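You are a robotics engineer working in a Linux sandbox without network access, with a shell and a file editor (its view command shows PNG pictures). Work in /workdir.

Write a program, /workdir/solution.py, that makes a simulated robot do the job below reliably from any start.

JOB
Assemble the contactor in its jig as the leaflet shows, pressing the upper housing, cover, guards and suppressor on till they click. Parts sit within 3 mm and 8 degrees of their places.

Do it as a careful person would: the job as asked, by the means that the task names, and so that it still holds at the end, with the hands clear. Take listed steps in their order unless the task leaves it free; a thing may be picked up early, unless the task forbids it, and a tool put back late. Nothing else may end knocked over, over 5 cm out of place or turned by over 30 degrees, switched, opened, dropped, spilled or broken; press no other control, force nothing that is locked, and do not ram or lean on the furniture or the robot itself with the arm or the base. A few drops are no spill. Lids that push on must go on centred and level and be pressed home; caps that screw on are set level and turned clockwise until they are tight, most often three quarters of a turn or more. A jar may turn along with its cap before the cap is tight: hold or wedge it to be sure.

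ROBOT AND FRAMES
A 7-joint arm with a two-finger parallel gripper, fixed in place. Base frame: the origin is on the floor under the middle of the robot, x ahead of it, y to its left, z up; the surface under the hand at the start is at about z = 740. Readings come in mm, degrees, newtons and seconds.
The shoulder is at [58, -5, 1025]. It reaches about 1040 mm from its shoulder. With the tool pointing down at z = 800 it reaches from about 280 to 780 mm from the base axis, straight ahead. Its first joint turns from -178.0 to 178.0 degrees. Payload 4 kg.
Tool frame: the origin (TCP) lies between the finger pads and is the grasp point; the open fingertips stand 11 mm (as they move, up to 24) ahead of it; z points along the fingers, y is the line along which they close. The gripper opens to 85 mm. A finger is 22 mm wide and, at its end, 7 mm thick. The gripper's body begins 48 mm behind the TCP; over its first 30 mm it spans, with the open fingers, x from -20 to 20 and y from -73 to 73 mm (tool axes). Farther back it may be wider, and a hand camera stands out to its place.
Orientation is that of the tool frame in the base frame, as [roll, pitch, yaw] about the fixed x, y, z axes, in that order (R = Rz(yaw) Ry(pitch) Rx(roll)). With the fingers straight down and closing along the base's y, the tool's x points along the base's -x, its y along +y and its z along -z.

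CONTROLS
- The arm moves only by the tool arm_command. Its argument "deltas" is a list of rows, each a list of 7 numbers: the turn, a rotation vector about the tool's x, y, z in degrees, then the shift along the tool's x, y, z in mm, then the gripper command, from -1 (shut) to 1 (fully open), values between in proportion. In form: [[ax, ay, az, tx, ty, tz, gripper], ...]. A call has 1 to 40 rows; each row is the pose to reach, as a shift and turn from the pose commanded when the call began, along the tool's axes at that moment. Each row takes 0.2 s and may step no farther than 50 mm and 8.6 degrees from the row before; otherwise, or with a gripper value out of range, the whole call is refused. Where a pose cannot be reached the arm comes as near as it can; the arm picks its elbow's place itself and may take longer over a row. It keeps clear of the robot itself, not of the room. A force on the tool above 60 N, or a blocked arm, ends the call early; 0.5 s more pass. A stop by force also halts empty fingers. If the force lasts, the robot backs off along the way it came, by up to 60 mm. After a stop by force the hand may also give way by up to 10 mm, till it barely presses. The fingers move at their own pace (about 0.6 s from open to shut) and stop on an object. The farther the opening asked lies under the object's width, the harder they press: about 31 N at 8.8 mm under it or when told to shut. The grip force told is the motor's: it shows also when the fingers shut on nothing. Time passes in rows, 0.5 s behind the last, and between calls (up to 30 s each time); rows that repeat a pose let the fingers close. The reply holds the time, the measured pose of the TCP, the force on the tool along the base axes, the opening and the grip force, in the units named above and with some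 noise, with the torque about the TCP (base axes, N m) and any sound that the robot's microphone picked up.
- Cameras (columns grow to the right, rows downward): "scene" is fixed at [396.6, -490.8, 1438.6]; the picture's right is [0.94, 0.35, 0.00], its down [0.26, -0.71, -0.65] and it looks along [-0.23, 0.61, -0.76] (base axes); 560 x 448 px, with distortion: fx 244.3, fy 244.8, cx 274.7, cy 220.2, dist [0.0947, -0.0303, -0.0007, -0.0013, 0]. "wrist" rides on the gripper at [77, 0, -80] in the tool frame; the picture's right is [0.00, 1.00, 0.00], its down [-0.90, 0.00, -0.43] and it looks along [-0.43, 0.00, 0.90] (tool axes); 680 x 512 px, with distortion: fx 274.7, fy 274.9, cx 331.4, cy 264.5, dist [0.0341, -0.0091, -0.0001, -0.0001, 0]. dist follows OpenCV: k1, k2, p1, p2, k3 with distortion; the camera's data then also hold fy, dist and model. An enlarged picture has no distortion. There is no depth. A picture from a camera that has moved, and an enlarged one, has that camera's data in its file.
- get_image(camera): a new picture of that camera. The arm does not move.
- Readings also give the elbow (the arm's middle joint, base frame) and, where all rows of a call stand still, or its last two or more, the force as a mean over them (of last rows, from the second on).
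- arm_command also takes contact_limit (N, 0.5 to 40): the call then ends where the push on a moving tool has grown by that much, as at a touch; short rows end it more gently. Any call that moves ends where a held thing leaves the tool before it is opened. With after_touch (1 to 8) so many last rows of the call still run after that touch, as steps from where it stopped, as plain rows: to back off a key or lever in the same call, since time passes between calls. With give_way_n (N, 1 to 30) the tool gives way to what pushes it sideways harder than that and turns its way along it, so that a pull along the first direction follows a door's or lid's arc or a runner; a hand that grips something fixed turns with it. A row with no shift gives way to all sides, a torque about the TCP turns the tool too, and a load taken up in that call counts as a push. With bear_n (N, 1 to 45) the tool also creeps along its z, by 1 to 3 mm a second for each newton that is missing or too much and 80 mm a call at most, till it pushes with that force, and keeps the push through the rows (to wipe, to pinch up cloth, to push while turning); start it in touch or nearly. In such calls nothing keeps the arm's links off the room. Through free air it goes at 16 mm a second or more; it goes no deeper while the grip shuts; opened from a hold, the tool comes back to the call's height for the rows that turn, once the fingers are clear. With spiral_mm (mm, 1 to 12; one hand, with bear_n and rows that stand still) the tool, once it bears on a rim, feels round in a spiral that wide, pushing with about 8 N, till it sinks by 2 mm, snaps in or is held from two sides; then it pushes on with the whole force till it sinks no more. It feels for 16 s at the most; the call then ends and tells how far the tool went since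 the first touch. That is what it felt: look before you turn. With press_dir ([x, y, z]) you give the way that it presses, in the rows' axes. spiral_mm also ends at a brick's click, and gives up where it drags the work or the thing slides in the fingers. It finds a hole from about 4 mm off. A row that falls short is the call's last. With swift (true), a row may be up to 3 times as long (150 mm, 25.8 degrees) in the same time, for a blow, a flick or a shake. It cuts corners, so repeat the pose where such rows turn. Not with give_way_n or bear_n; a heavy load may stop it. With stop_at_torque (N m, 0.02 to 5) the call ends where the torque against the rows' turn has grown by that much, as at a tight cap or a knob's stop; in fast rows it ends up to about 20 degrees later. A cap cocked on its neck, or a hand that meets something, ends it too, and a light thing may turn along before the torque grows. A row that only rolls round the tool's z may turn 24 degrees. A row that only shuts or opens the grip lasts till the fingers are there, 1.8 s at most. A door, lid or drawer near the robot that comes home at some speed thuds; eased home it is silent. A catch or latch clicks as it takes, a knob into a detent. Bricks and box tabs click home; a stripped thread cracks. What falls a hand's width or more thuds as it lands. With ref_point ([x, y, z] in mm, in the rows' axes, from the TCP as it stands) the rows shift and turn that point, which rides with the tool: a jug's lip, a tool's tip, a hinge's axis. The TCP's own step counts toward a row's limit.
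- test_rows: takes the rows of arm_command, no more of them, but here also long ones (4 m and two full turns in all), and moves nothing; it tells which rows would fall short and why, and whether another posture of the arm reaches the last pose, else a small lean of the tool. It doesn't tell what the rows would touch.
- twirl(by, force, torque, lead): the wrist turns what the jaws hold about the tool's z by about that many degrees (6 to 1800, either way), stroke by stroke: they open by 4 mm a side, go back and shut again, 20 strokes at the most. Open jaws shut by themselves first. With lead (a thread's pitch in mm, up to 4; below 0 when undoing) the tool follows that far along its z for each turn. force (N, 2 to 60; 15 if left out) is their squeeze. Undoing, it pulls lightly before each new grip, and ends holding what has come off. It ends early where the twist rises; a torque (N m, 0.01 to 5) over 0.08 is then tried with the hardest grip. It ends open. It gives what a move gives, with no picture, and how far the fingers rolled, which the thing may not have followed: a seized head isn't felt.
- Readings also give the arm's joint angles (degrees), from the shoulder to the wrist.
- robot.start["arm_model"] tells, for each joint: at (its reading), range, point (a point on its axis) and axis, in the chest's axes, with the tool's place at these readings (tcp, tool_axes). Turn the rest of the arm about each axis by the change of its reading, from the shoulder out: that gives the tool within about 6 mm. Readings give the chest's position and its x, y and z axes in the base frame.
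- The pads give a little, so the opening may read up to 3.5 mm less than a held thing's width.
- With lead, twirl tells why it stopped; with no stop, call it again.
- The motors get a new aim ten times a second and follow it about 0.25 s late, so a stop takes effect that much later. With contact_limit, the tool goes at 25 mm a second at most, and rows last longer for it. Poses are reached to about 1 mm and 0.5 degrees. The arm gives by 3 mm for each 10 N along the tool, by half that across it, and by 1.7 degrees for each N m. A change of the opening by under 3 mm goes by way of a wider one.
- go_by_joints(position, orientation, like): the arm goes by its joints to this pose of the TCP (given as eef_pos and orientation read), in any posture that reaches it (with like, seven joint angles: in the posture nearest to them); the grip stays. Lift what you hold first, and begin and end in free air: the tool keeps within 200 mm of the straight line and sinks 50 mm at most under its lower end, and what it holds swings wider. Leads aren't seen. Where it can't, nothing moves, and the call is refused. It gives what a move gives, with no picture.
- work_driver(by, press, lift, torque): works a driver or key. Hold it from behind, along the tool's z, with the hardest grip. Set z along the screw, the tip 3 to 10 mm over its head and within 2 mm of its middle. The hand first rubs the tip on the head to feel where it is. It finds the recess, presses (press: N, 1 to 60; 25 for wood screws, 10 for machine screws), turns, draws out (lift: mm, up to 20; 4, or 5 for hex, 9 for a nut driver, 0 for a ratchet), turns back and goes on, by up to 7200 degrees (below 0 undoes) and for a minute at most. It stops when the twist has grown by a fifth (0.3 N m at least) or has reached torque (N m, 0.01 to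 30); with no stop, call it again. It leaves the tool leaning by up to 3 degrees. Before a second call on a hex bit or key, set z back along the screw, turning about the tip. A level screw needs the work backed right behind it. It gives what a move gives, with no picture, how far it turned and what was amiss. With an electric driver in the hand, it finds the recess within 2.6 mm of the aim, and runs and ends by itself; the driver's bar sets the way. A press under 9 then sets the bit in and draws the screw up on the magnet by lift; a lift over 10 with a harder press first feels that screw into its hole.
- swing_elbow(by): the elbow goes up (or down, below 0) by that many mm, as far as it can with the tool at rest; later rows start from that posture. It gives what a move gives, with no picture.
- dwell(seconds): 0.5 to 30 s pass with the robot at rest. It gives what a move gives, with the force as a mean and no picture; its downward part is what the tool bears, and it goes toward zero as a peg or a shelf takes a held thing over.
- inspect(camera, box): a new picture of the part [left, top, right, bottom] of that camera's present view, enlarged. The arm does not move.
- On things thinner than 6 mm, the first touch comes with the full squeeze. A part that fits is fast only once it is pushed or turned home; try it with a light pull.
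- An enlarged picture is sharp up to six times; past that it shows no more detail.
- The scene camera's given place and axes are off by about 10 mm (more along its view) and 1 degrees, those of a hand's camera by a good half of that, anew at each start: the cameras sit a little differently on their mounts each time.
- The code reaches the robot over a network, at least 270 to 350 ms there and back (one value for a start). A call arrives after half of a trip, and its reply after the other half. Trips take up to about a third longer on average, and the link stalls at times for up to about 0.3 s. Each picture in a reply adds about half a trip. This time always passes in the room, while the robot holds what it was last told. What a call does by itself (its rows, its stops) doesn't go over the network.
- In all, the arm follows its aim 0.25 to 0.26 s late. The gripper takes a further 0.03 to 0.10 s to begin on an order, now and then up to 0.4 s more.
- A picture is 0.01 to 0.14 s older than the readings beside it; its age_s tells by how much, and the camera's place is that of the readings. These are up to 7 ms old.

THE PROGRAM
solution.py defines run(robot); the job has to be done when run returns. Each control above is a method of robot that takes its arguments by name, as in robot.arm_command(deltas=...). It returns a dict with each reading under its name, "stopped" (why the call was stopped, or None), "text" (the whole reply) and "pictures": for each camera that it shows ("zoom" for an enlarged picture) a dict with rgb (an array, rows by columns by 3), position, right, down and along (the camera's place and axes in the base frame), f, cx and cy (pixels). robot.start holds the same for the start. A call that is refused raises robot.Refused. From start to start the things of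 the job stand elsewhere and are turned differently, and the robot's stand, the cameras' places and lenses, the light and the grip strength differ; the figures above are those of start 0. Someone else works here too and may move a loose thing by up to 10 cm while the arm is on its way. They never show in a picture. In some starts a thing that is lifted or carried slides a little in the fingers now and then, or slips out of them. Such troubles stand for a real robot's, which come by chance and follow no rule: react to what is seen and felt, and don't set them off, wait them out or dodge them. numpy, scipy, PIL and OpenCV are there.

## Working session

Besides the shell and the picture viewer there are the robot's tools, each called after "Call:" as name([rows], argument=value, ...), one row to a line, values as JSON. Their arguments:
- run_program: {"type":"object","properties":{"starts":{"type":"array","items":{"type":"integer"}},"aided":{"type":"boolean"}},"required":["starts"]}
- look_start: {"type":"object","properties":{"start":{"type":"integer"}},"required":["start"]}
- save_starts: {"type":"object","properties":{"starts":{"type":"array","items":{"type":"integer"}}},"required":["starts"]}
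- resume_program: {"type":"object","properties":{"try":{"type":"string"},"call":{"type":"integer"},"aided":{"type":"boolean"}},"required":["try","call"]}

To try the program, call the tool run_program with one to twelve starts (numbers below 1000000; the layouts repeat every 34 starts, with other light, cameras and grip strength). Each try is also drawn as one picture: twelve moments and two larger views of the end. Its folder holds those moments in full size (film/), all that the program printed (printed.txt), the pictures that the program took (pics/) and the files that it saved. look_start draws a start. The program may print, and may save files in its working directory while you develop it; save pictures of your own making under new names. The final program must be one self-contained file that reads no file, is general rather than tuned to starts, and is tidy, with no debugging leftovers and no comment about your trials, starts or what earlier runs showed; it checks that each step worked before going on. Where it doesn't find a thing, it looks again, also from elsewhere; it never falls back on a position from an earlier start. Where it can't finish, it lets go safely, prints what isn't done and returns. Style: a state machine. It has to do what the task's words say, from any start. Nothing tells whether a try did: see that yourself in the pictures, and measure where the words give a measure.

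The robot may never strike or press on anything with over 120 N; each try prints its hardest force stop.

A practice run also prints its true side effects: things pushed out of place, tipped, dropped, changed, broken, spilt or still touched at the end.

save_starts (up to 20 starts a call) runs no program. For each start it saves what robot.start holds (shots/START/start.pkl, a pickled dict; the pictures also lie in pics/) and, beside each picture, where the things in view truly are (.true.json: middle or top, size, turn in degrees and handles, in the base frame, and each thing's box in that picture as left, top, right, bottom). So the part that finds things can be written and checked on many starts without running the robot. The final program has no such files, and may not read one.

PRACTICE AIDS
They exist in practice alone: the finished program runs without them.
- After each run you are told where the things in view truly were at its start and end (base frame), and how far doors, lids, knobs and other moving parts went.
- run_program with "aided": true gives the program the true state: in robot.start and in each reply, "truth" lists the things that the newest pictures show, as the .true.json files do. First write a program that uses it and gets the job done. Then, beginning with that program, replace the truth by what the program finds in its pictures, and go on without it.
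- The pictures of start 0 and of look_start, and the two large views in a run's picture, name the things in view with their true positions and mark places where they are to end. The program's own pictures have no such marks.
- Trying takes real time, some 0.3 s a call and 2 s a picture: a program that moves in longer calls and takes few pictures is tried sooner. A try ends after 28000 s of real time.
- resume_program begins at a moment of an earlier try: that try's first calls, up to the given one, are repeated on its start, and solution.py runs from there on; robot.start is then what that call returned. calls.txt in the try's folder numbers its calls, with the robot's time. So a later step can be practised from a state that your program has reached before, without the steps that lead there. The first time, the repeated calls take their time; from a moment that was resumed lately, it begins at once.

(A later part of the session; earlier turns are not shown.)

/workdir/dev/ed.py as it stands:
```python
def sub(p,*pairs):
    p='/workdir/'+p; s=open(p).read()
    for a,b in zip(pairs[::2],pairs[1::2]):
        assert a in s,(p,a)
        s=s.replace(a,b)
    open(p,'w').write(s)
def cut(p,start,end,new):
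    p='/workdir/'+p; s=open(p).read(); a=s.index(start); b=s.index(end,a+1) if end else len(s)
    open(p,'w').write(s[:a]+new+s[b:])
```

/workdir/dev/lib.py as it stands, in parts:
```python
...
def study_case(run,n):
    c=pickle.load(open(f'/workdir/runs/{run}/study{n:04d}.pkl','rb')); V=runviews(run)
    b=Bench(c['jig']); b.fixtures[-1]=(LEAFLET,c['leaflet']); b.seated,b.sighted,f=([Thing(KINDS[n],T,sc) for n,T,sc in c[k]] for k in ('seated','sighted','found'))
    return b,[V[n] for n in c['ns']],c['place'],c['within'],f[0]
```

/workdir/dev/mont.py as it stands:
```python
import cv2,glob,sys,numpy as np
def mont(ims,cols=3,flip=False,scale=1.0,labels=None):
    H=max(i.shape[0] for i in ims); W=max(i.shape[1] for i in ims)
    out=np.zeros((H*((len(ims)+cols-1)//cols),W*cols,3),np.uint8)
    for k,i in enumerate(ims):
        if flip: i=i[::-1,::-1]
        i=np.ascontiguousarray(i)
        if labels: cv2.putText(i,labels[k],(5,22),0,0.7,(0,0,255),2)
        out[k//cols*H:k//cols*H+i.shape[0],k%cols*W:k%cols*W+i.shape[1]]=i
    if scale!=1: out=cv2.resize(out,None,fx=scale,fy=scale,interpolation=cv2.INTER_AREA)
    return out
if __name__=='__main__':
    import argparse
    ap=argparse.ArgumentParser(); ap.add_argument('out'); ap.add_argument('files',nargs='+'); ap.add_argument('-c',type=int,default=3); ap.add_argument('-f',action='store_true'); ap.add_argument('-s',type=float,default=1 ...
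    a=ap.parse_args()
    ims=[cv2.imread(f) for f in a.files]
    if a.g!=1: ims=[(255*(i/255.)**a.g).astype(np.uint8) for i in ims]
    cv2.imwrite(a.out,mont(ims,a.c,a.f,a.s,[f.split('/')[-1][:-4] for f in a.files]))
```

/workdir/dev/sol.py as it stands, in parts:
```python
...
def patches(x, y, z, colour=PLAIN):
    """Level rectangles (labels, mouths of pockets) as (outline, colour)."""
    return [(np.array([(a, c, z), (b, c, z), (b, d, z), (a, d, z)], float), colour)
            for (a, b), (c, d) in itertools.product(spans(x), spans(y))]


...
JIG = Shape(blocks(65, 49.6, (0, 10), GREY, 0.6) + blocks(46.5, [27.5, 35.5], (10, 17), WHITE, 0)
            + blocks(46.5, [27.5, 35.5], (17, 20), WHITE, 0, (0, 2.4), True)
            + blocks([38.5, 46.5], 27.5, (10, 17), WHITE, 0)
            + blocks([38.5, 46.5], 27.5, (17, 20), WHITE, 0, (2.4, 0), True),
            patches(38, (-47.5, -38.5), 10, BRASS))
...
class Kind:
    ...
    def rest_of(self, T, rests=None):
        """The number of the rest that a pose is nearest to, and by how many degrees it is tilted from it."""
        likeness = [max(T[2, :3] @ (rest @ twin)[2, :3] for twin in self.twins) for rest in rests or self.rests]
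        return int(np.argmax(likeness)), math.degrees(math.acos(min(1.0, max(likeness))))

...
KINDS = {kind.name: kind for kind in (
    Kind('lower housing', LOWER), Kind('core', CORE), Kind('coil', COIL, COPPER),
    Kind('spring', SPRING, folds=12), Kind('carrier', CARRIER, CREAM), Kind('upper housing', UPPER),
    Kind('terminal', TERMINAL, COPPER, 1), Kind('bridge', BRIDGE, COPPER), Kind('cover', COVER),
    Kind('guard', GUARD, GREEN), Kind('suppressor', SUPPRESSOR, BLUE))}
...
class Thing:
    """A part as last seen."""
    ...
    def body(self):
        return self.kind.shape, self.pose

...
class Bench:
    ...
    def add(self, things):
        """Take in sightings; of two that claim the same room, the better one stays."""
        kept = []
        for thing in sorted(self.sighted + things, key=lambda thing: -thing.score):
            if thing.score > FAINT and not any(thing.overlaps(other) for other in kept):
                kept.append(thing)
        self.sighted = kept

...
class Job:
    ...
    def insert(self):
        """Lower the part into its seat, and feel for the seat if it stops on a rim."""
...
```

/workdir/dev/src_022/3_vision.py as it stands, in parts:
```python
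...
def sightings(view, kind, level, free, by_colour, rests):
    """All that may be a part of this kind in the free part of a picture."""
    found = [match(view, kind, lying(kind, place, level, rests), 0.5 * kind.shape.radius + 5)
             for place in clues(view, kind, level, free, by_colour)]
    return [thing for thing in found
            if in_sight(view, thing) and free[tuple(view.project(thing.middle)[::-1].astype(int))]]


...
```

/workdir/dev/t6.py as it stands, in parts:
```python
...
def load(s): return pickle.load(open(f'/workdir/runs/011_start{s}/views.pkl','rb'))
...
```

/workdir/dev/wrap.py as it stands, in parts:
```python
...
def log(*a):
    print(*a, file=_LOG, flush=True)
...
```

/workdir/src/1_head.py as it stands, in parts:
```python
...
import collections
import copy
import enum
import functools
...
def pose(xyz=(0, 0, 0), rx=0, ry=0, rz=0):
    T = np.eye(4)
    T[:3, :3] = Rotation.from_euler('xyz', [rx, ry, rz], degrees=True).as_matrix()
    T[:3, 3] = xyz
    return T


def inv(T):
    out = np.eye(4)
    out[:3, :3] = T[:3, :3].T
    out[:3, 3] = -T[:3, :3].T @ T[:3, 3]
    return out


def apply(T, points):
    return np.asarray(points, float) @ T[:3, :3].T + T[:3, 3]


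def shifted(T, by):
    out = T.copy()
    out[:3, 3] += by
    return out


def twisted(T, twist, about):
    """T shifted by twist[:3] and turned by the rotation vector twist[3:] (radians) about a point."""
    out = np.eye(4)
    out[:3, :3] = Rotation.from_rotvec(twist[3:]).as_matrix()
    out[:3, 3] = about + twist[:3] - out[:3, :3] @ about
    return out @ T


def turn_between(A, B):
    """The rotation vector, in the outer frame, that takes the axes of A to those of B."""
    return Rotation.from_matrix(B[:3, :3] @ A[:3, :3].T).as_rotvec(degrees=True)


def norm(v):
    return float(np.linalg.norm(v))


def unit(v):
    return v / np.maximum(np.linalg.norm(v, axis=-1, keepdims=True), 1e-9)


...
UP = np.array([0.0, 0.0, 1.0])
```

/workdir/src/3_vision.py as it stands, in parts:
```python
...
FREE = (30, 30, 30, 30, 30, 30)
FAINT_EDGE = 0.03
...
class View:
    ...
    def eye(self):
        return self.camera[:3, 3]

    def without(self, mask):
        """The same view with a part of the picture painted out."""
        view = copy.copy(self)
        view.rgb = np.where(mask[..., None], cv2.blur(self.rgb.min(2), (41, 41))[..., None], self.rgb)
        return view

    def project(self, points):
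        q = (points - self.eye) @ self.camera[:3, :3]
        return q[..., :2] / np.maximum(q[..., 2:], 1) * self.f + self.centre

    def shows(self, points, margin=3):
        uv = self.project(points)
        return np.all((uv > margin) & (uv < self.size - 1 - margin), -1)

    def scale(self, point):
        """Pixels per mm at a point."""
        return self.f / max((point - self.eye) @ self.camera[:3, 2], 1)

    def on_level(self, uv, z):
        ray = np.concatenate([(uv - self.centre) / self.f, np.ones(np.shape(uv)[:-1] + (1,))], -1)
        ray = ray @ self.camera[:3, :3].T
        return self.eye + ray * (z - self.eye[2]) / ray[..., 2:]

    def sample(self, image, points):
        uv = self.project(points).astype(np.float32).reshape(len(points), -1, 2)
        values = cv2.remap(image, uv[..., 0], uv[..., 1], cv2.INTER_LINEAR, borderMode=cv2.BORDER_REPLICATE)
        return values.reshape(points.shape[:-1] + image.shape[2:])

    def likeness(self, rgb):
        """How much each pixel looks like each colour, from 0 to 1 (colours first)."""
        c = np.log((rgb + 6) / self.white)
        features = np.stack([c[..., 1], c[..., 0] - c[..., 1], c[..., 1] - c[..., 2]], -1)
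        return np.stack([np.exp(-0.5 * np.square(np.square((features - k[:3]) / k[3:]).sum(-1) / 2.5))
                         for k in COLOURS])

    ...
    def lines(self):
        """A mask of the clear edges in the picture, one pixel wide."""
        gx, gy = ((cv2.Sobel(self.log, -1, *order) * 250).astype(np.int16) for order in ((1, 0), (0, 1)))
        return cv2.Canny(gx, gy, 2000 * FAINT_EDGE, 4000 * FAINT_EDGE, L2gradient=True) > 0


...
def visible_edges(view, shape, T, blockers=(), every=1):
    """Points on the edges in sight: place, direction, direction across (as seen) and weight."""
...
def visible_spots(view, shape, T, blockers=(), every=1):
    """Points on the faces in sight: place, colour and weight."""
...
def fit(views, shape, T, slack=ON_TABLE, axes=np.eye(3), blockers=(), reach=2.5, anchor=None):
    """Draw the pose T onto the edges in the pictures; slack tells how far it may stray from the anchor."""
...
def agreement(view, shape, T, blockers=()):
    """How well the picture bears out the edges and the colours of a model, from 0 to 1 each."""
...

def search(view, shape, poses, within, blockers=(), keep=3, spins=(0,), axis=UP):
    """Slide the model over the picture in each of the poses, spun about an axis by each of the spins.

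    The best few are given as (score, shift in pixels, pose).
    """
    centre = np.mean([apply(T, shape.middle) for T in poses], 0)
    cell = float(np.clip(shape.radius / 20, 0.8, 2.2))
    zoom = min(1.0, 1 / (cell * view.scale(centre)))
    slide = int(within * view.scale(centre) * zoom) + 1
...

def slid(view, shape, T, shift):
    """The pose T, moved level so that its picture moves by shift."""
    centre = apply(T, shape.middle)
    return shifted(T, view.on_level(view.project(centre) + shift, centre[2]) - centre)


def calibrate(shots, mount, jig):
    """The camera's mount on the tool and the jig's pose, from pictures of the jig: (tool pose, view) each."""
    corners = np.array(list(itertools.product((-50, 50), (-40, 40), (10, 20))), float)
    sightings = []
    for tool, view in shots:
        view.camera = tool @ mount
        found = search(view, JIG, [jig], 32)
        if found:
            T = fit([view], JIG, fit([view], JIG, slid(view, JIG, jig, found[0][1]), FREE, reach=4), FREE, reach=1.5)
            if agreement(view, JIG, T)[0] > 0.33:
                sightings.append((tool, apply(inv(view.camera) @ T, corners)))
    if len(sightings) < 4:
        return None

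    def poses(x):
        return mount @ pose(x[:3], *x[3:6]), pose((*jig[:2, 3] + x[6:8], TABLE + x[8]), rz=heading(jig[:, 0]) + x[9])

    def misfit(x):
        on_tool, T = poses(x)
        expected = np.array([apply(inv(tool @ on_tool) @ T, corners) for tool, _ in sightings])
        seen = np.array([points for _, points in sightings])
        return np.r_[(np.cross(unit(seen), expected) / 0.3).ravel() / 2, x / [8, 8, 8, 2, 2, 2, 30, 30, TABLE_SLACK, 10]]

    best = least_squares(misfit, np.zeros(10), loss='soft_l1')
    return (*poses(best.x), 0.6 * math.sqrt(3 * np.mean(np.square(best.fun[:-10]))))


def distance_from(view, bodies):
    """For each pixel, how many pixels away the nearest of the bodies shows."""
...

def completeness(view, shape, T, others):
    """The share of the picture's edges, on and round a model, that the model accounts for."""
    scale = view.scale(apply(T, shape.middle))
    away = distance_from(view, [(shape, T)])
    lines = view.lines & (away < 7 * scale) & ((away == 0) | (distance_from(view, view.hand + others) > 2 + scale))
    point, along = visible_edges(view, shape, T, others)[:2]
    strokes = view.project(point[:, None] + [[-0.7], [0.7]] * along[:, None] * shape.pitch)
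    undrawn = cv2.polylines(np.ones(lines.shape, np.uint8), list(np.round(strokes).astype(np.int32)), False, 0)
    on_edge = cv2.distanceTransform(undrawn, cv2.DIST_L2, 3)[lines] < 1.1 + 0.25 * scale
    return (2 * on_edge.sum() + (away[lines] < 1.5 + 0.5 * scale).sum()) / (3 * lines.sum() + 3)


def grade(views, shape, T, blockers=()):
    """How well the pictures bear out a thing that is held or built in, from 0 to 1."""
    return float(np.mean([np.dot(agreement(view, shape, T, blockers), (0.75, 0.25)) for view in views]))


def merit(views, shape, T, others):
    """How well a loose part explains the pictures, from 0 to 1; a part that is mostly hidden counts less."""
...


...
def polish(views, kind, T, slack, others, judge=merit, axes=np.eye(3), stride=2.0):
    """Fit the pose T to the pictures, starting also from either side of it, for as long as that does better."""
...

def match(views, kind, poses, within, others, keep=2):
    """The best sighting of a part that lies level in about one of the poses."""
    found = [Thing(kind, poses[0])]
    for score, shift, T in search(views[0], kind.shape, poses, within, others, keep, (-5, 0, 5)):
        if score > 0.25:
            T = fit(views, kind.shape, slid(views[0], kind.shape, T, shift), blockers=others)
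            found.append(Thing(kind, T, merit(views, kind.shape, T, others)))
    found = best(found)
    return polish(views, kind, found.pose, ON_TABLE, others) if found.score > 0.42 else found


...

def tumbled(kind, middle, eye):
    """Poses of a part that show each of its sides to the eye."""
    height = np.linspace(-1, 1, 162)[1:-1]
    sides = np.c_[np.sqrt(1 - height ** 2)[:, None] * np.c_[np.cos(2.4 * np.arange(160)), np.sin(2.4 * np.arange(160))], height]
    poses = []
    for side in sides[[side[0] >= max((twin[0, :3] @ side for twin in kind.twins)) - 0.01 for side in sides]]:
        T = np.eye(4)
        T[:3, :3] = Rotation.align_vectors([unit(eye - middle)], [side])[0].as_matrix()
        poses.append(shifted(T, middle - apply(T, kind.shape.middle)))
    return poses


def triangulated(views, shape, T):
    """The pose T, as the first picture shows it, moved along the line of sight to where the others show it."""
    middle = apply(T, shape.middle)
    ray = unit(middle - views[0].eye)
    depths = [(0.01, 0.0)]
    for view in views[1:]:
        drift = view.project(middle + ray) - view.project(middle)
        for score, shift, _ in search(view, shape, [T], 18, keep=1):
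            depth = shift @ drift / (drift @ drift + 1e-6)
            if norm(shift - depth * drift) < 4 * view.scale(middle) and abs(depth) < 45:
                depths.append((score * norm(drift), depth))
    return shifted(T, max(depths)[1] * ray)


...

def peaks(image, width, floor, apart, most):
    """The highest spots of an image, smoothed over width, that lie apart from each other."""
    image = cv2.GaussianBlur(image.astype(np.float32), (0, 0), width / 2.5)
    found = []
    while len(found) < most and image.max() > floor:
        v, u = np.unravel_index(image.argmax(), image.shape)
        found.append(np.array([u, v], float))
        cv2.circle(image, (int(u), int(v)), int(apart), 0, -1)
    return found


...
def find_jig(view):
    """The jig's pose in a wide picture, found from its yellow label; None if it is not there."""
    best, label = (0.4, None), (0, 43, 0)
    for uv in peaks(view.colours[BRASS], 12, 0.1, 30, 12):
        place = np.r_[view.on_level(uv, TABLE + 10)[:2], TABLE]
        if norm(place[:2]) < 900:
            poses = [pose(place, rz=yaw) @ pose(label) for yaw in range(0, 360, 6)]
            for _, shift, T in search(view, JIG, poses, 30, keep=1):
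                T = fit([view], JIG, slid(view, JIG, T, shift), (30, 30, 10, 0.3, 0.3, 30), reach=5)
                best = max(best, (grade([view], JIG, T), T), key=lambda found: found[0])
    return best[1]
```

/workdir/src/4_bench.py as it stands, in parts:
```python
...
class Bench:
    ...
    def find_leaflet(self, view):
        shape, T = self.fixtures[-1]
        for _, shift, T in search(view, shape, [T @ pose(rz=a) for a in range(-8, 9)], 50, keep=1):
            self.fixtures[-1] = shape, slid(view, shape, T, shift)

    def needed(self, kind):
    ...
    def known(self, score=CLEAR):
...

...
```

```bash
cd /workdir && python - <<'E'
import sys; sys.path.insert(0,'dev')
from ed import *
cut('src/3_vision.py',"    def without(","    def project(","")
sub('src/1_head.py',"import copy\n","")
cut('src/3_vision.py',"def search(","def slid(",'''class Window:
    """A small copy of a picture round a point, as layers: edges in twelve directions, then the colours."""

    def __init__(self, view, shape, centre, within, known=()):
        self.view, self.shape, self.centre = view, shape, centre
        self.zoom = min(1.0, 1 / (float(np.clip(shape.radius / 20, 0.8, 2.2)) * view.scale(centre)))
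        self.slide = int(within * view.scale(centre) * self.zoom) + 1
        half = self.slide + int(1.5 * (shape.radius + 8) * view.scale(centre) * self.zoom)
        self.origin = view.project(centre) - half / self.zoom

        def shrunk(image):
            return cv2.warpAffine(cv2.GaussianBlur(image.astype(np.float32), (0, 0), 0.45 / self.zoom),
                                  self.zoom * np.c_[np.eye(2), -self.origin], (2 * half + 1,) * 2,
                                  borderMode=cv2.BORDER_REPLICATE)

        rgb = shrunk(view.rgb)
        gx, gy = (cv2.Sobel(np.log(rgb + 25), -1, *order) / 4 for order in ((1, 0), (0, 1)))
        total = np.sqrt((gx * gx + gy * gy).mean(2)) + 1e-6
        strength, colours = total ** 2 / (total ** 2 + (3 * FAINT_EDGE) ** 2), view.likeness(rgb)
        if known:           # what the known things account for counts less
            strength *= 1 - 0.8 * shrunk(distance_from_edges(view, known, known) < 0.9 / self.zoom)
            colours *= 1 - 0.6 * shrunk(distance_from(view, [body for body in known if body[0] is shape]) < 2)
        layers = []
        for angle in np.arange(12) * math.pi / 12:
            part = np.sqrt(np.square(gx * math.cos(angle) + gy * math.sin(angle)).mean(2))
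            layers.append(cv2.GaussianBlur((part / total) ** 8 * strength, (0, 0), 0.8) * 1.3)
        self.patches = sliding_window_view(np.concatenate([layers, colours]), (2 * self.slide + 1,) * 2, (1, 2))

    def scores(self, T, blockers=(), turns=(np.eye(4),)):
        """For each turn of the pose T, how well the model matches as it slides over the window."""
        view = self.view
        point, along, _, weight = visible_edges(view, self.shape, T, blockers, 2)
        spot, colour, facing = visible_spots(view, self.shape, T, blockers, 4)
        facing = facing / np.sqrt(np.bincount(colour, facing)[colour]) if len(spot) else facing
        trust = min(1.0, weight.sum() * self.shape.pitch / (3 * self.shape.radius)) ** 0.5     # a small outline fits anywhere
        weight = np.r_[0.75 * trust * weight / weight.sum(), 0.25 * facing / facing.sum()].astype(np.float32)
        for turn in turns:
            uv = view.project(apply(turn, np.r_[point, spot]))
            run = view.project(apply(turn, point + along)) - uv[:len(point)]
            layer = np.r_[np.round(np.arctan2(run[:, 0], -run[:, 1]) * 12 / math.pi).astype(int) % 12, 12 + colour]
            corner = np.round((uv - self.origin) * self.zoom).astype(int) - self.slide
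            u, v = np.clip(corner, 0, self.patches.shape[1] - 1).T
            yield np.tensordot(weight, self.patches[layer, v, u], 1)

    def search(self, poses, blockers=(), keep=1, spins=(0,), axis=UP):
        """The best matches among the poses, spun about an axis by each of the spins, as (score, pose)."""
        turns = [twisted(np.eye(4), np.r_[0, 0, 0, math.radians(spin) * axis], self.centre) for spin in spins]
        found = []
        for T in poses:
            score, turn = max(zip(self.scores(T, blockers, turns), turns), key=lambda pair: pair[0].max())
            shift = (np.array(np.unravel_index(score.argmax(), score.shape)[::-1]) - self.slide) / self.zoom
            middle = apply(turn @ T, self.shape.middle)
            found.append((score.max(), shifted(turn @ T, self.view.on_level(self.view.project(middle) + shift, middle[2]) - middle)))
        return sorted(found, key=lambda pair: -pair[0])[:keep]


def search(view, shape, poses, within, blockers=(), keep=1, spins=(0,)):
    centre = np.mean([apply(T, shape.middle) for T in poses], 0)
    return Window(view, shape, centre, within).search(poses, blockers, keep, spins)


''')
cut('src/3_vision.py',"def slid(","def calibrate(","")
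sub('src/3_vision.py',"""        found = search(view, JIG, [jig], 32)
        if found:
            T = fit([view], JIG, fit([view], JIG, slid(view, JIG, jig, found[0][1]), FREE, reach=4), FREE, reach=1.5)
            if agreement(view, JIG, T)[0] > 0.33:
                sightings.append((tool, apply(inv(view.camera) @ T, corners)))
""","""        T = search(view, JIG, [jig], 32)[0][1]
        T = fit([view], JIG, fit([view], JIG, T, FREE, reach=4), FREE, reach=1.5)
        if agreement(view, JIG, T)[0] > 0.33:
            sightings.append((tool, apply(inv(view.camera) @ T, corners)))
""","""    for score, shift, T in search(views[0], kind.shape, poses, within, others, keep, (-5, 0, 5)):
        if score > 0.25:
            T = fit(views, kind.shape, slid(views[0], kind.shape, T, shift), blockers=others)
""","""    for score, T in search(views[0], kind.shape, poses, within, others, 2, (-5, 0, 5)):
        if score > 0.2:
            T = fit(views, kind.shape, T, blockers=others)
""","within, others, keep=2):","within, others):",
"""            for _, shift, T in search(view, JIG, poses, 30, keep=1):
                T = fit([view], JIG, slid(view, JIG, T, shift), (30, 30, 10, 0.3, 0.3, 30), reach=5)
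                best = max(best, (grade([view], JIG, T), T), key=lambda found: found[0])
    return best[1]""","""            T = fit([view], JIG, search(view, JIG, poses, 30)[0][1], (30, 30, 10, 0.3, 0.3, 30), reach=5)
            found = max(found, (grade([view], JIG, T), T), key=lambda pair: pair[0])
    return found[1]""","best, label = (0.4, None)","found, label = (0.4, None)",
"""    point, along = visible_edges(view, shape, T, others)[:2]
    strokes = view.project(point[:, None] + [[-0.7], [0.7]] * along[:, None] * shape.pitch)
    undrawn = cv2.polylines(np.ones(lines.shape, np.uint8), list(np.round(strokes).astype(np.int32)), False, 0)
    on_edge = cv2.distanceTransform(undrawn, cv2.DIST_L2, 3)[lines] < 1.1 + 0.25 * scale
""","""    on_edge = distance_from_edges(view, [(shape, T)], others)[lines] < 1.1 + 0.25 * scale
""","def completeness(",'''def distance_from_edges(view, bodies, blockers):
    """For each pixel, how many pixels away the nearest edge of the bodies shows."""
    free = np.ones(view.size[::-1], np.uint8)
    for shape, T in bodies:
        point, along = visible_edges(view, shape, T, [body for body in blockers if body[1] is not T])[:2]
        strokes = view.project(point[:, None] + [[-0.7], [0.7]] * along[:, None] * shape.pitch)
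        cv2.polylines(free, list(np.round(strokes).astype(np.int32)), False, 0)
    return cv2.distanceTransform(free, cv2.DIST_L2, 3)


def completeness(''')
sub('src/4_bench.py',"""        for _, shift, T in search(view, shape, [T @ pose(rz=a) for a in range(-8, 9)], 50, keep=1):
            self.fixtures[-1] = shape, slid(view, shape, T, shift)
""","""        self.fixtures[-1] = shape, search(view, shape, [T @ pose(rz=a) for a in range(-8, 9)], 50)[0][1]
""")
cut('src/3_vision.py',"def triangulated(","def peaks(",'''def triangulated(windows, T):
    """The pose T, as the first window shows it, moved along the line of sight to where the others match best."""
    middle = apply(T, windows[0].shape.middle)
    shifts = np.arange(-40, 41)[:, None] * unit(middle - windows[0].view.eye)
    total = 0
    for window in windows:
        centred = shifted(T, window.centre - middle)
        uv = (window.view.project(middle + shifts) - window.view.project(window.centre)) * window.zoom + window.slide
        scores = cv2.dilate(next(window.scores(centred)), np.ones((3, 3), np.uint8))
        total = total + cv2.remap(scores, uv[None].astype(np.float32), None, cv2.INTER_LINEAR)[0]
    return total.max(), shifted(T, shifts[total.argmax()])


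def match_freely(views, kind, middle, within, others, hints):
    """The sightings of a part that may lie tilted in any way, near a point or about as the hints tell."""
    shape, reach = kind.shape, max(3.0, kind.shape.radius / 10)
    windows, rough = [Window(view, shape, middle, within, others) for view in views], []
    for i, window in enumerate(windows):
        sight = unit(window.view.eye - middle)
        rough += [triangulated(windows[i:] + windows[:i], T)
                  for _, T in window.search(tumbled(kind, middle, sight), (), 40, range(0, 360, 8), sight)]
    found = []
    for T in hints + [T for _, T in sorted(rough, key=lambda pair: -pair[0])[:14]]:
        T = fit(views, shape, fit(views, shape, T, FREE, blockers=others, reach=1.5 * reach), FREE, blockers=others, reach=reach)
        found.append(Thing(kind, T, merit(views, shape, T, others)))
    return [polish(views, kind, thing.pose, FREE, others) for thing in sorted(found, key=lambda thing: -thing.score)[:3]]


''')
sub('src/3_vision.py',"def tumbled(kind, middle, eye):","def tumbled(kind, middle, sight):","[unit(eye - middle)], [side]","[sight], [side]","each of its sides to the eye","each of its sides along a line of sight")
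E
cat > dev/t32.py <<'E'
from lib import *
b,vs,place,within,f=study_case('023_start4',712); k=KINDS['terminal']; known=b.known(); t=Thing(k,np.load('/tmp/true.npy'))
W=[Window(v,k.shape,place,within,known) for v in vs]
print('true',triangulated(W,t.pose)[0])
for i,w in enumerate(W):
    v=w.view; s=unit(v.eye-place); t0=time.time(); R=w.search(tumbled(k,place,s),(),200,range(0,360,8),s)
    d=[norm(v.project(apply(T,k.shape.middle))-v.project(t.middle))/v.scale(place) for s,T in R]
    print('%.0fs'%(time.time()-t0),'true %.2f'%w.search([shifted(t.pose,place-t.middle)])[0][0],' '.join('%.2f/%dmm/%d°'%(s,dd,norm(turn_between(T,t.pose))) for (s,T),dd in list(zip(R,d))[:6]),'first near',[(j,'%.2f %.2f'%(R[j][0],triangulated(W[i:]+W[:i],R[j][1])[0])) for j in range(len(R)) if d[j]<4 and norm(turn_between(R[j][1],t.pose))<25][:2], 'tri %.2f'%max(triangulated(W[i:]+W[:i],T)[0] for s,T in R[:40]))
t0=time.time(); print([(round(x.score,2),x.middle) for x in match_freely(vs,k,place,within,known,[])],time.time()-t0)
E
python dev/t32.py
```

```text
true 1.5029978
8s true 0.48 0.49/0mm/6° 0.48/14mm/154° 0.46/14mm/165° 0.45/8mm/175° 0.45/8mm/175° 0.45/9mm/179° first near [(0, '0.49 1.56'), (31, '0.42 1.24')] tri 1.56
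9s true 0.51 0.51/2mm/17° 0.50/0mm/5° 0.47/14mm/84° 0.47/2mm/19° 0.46/18mm/92° 0.45/18mm/107° first near [(0, '0.51 1.21'), (1, '0.50 1.48')] tri 1.48
7s true 0.52 0.49/2mm/23° 0.49/0mm/6° 0.48/0mm/13° 0.47/2mm/160° 0.47/0mm/177° 0.46/1mm/25° first near [(0, '0.49 1.23'), (1, '0.49 1.46')] tri 1.46
[(0.73, array([594.33, -16.07, 828.15])), (0.73, array([594.33, -16.07, 828.15])), (0.73, array([594.33, -16.07, 828.15]))] 33.54983139038086
```

```bash
cd /workdir && python - <<'E'
import sys; sys.path.insert(0,'dev')
from ed import *
sub('src/3_vision.py','''    def sample(self''','''    def swung(self, T, source, target):
        """The pose T, swung about the eye from the direction of one point to that of another."""
        axis = np.cross(unit(source - self.eye), unit(target - self.eye))
        return twisted(T, np.r_[0, 0, 0, unit(axis) * math.asin(norm(axis))], self.eye)

    def sample(self''',
"""    def search(self, poses, blockers=(), keep=1, spins=(0,), axis=UP):
        \"\"\"The best matches among the poses, spun about an axis by each of the spins, as (score, pose).\"\"\"
""","""    def search(self, poses, blockers=(), keep=1, spins=(0,), level=True):
        \"\"\"The best matches, as (score, pose), of the poses spun about the vertical or else the line of sight.\"\"\"
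        view = self.view
        axis = UP if level else unit(view.eye - self.centre)
""","""            found.append((score.max(), shifted(turn @ T, self.view.on_level(self.view.project(middle) + shift, middle[2]) - middle)))
""","""            moved = view.on_level(view.project(middle) + shift, middle[2])
            found.append((score.max(), shifted(turn @ T, moved - middle) if level else view.swung(turn @ T, middle, moved)))
""","centred = shifted(T, window.centre - middle)","centred = window.view.swung(T, middle, window.centre)",
"""        sight = unit(window.view.eye - middle)
        rough += [triangulated(windows[i:] + windows[:i], T)
                  for _, T in window.search(tumbled(kind, middle, sight), (), 40, range(0, 360, 8), sight)]
""","""        poses = tumbled(kind, middle, unit(window.view.eye - middle))
        rough += [triangulated(windows[i:] + windows[:i], T)
                  for _, T in window.search(poses, (), 40, range(0, 360, 8), level=False)]
""")
E
cat > dev/t33.py <<'E'
from lib import *
cv2.setNumThreads(1); rng=np.random.default_rng(1)
def same(k,A,B): return min(np.abs(apply(A@t,k.shape.bounds)-apply(B,k.shape.bounds)).max() for t in k.twins)
for run in sys.argv[1:]:
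    seen=set(); out=[]
    for f in sorted(glob.glob(f'runs/{run}/study*.pkl')):
        c=pickle.load(open(f,'rb')); n,T,s=c['found'][0]; k=KINDS[n]; key=(n,k.rest_of(T)[0])
        if key in seen or s<0.55 or (key[1]==0 and n!='spring'): continue
        seen.add(key); b,vs,place,within,t=study_case(run,int(f[-8:-4]))
        t0=time.time(); F=best(match_freely(vs,k,t.middle+rng.normal(0,5,3),within,b.known(),[]))
        out.append('%s r%d %.2f→%.2f %s'%(n[:4],key[1],merit(vs,*t.body,b.known()),F.score,'ok' if same(k,F.pose,T)<3 or (k.shape.see_through and norm(F.middle-t.middle)<2) else 'MISS'))
    print(run,'; '.join(out),'%.0fs'%(time.time()-t0),flush=True)
E
export OMP_NUM_THREADS=1 OPENBLAS_NUM_THREADS=1; python dev/t33.py 023_start3 023_start7 & sleep 3; python dev/t33.py 023_start9 023_start4; wait
```

```text
023_start3 core r3 0.61→0.61 ok; core r1 0.59→0.59 ok; coil r2 0.67→0.67 ok; coil r1 0.68→0.68 ok; spri r0 0.82→0.83 ok; term r1 0.70→0.70 ok; brid r2 0.67→0.66 ok 15s
023_start9 core r1 0.57→0.58 ok; spri r0 0.84→0.84 ok; spri r1 0.76→0.76 MISS; term r1 0.66→0.66 ok; term r2 0.67→0.68 ok; brid r1 0.68→0.69 ok; brid r2 0.70→0.70 ok; supp r3 0.61→0.63 ok; supp r2 0.71→0.71 ok 11s
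023_start7 lowe r1 0.60→0.60 ok; core r1 0.60→0.60 ok; spri r0 0.78→0.79 ok; uppe r3 0.61→0.61 ok 9s
023_start4 spri r0 0.83→0.84 ok; term r4 0.72→0.72 ok; term r2 0.66→0.65 ok; term r1 0.69→0.69 ok 15s
```

```bash
cd /workdir && wc -l src/*.py && ls dev runs | head -150
```

```text
   87 src/1_head.py
  269 src/2_shapes.py
  449 src/3_vision.py
  160 src/4_bench.py
  362 src/5_plan.py
  116 src/6_arm.py
  409 src/7_job.py
 1852 total
dev:
R.pkl
base.py
build.py
cal.pkl
cal0.pkl
drop.py
ed.py
good_022.py
h1.pkl
h2.pkl
lib.py
mont.py
rect.py
show.sh
side.py
sol.py
src_022
summ.py
t1.py
t10.py
t11.py
t12.py
t13.py
t14.py
t15.py
t16.py
t17.py
t18.py
t19.py
t2.py
t20.py
t21.py
t22.py
t23.py
t24.py
t25.py
t26.py
t27.py
t28.py
t29.py
t3.py
t30.py
t31.py
t32.py
t33.py
t4.py
t5.py
t6.py
t7.py
t8.py
t9.py
tune.py
wrap.py

runs:
002_start1
003_start0
004_start0
005_start0
007_start0
008_start0
009_start0
010_start0
011_start0
011_start1
011_start10
011_start5
011_start6
011_start9
012_start0
013_start0
014_start0
015_start0
016_start0
017_start0
018_start0
019_start0
020_start0
021_start0
022_start0
022_start1
022_start10
022_start2
022_start5
022_start7
023_start3
023_start4
023_start7
023_start9
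```

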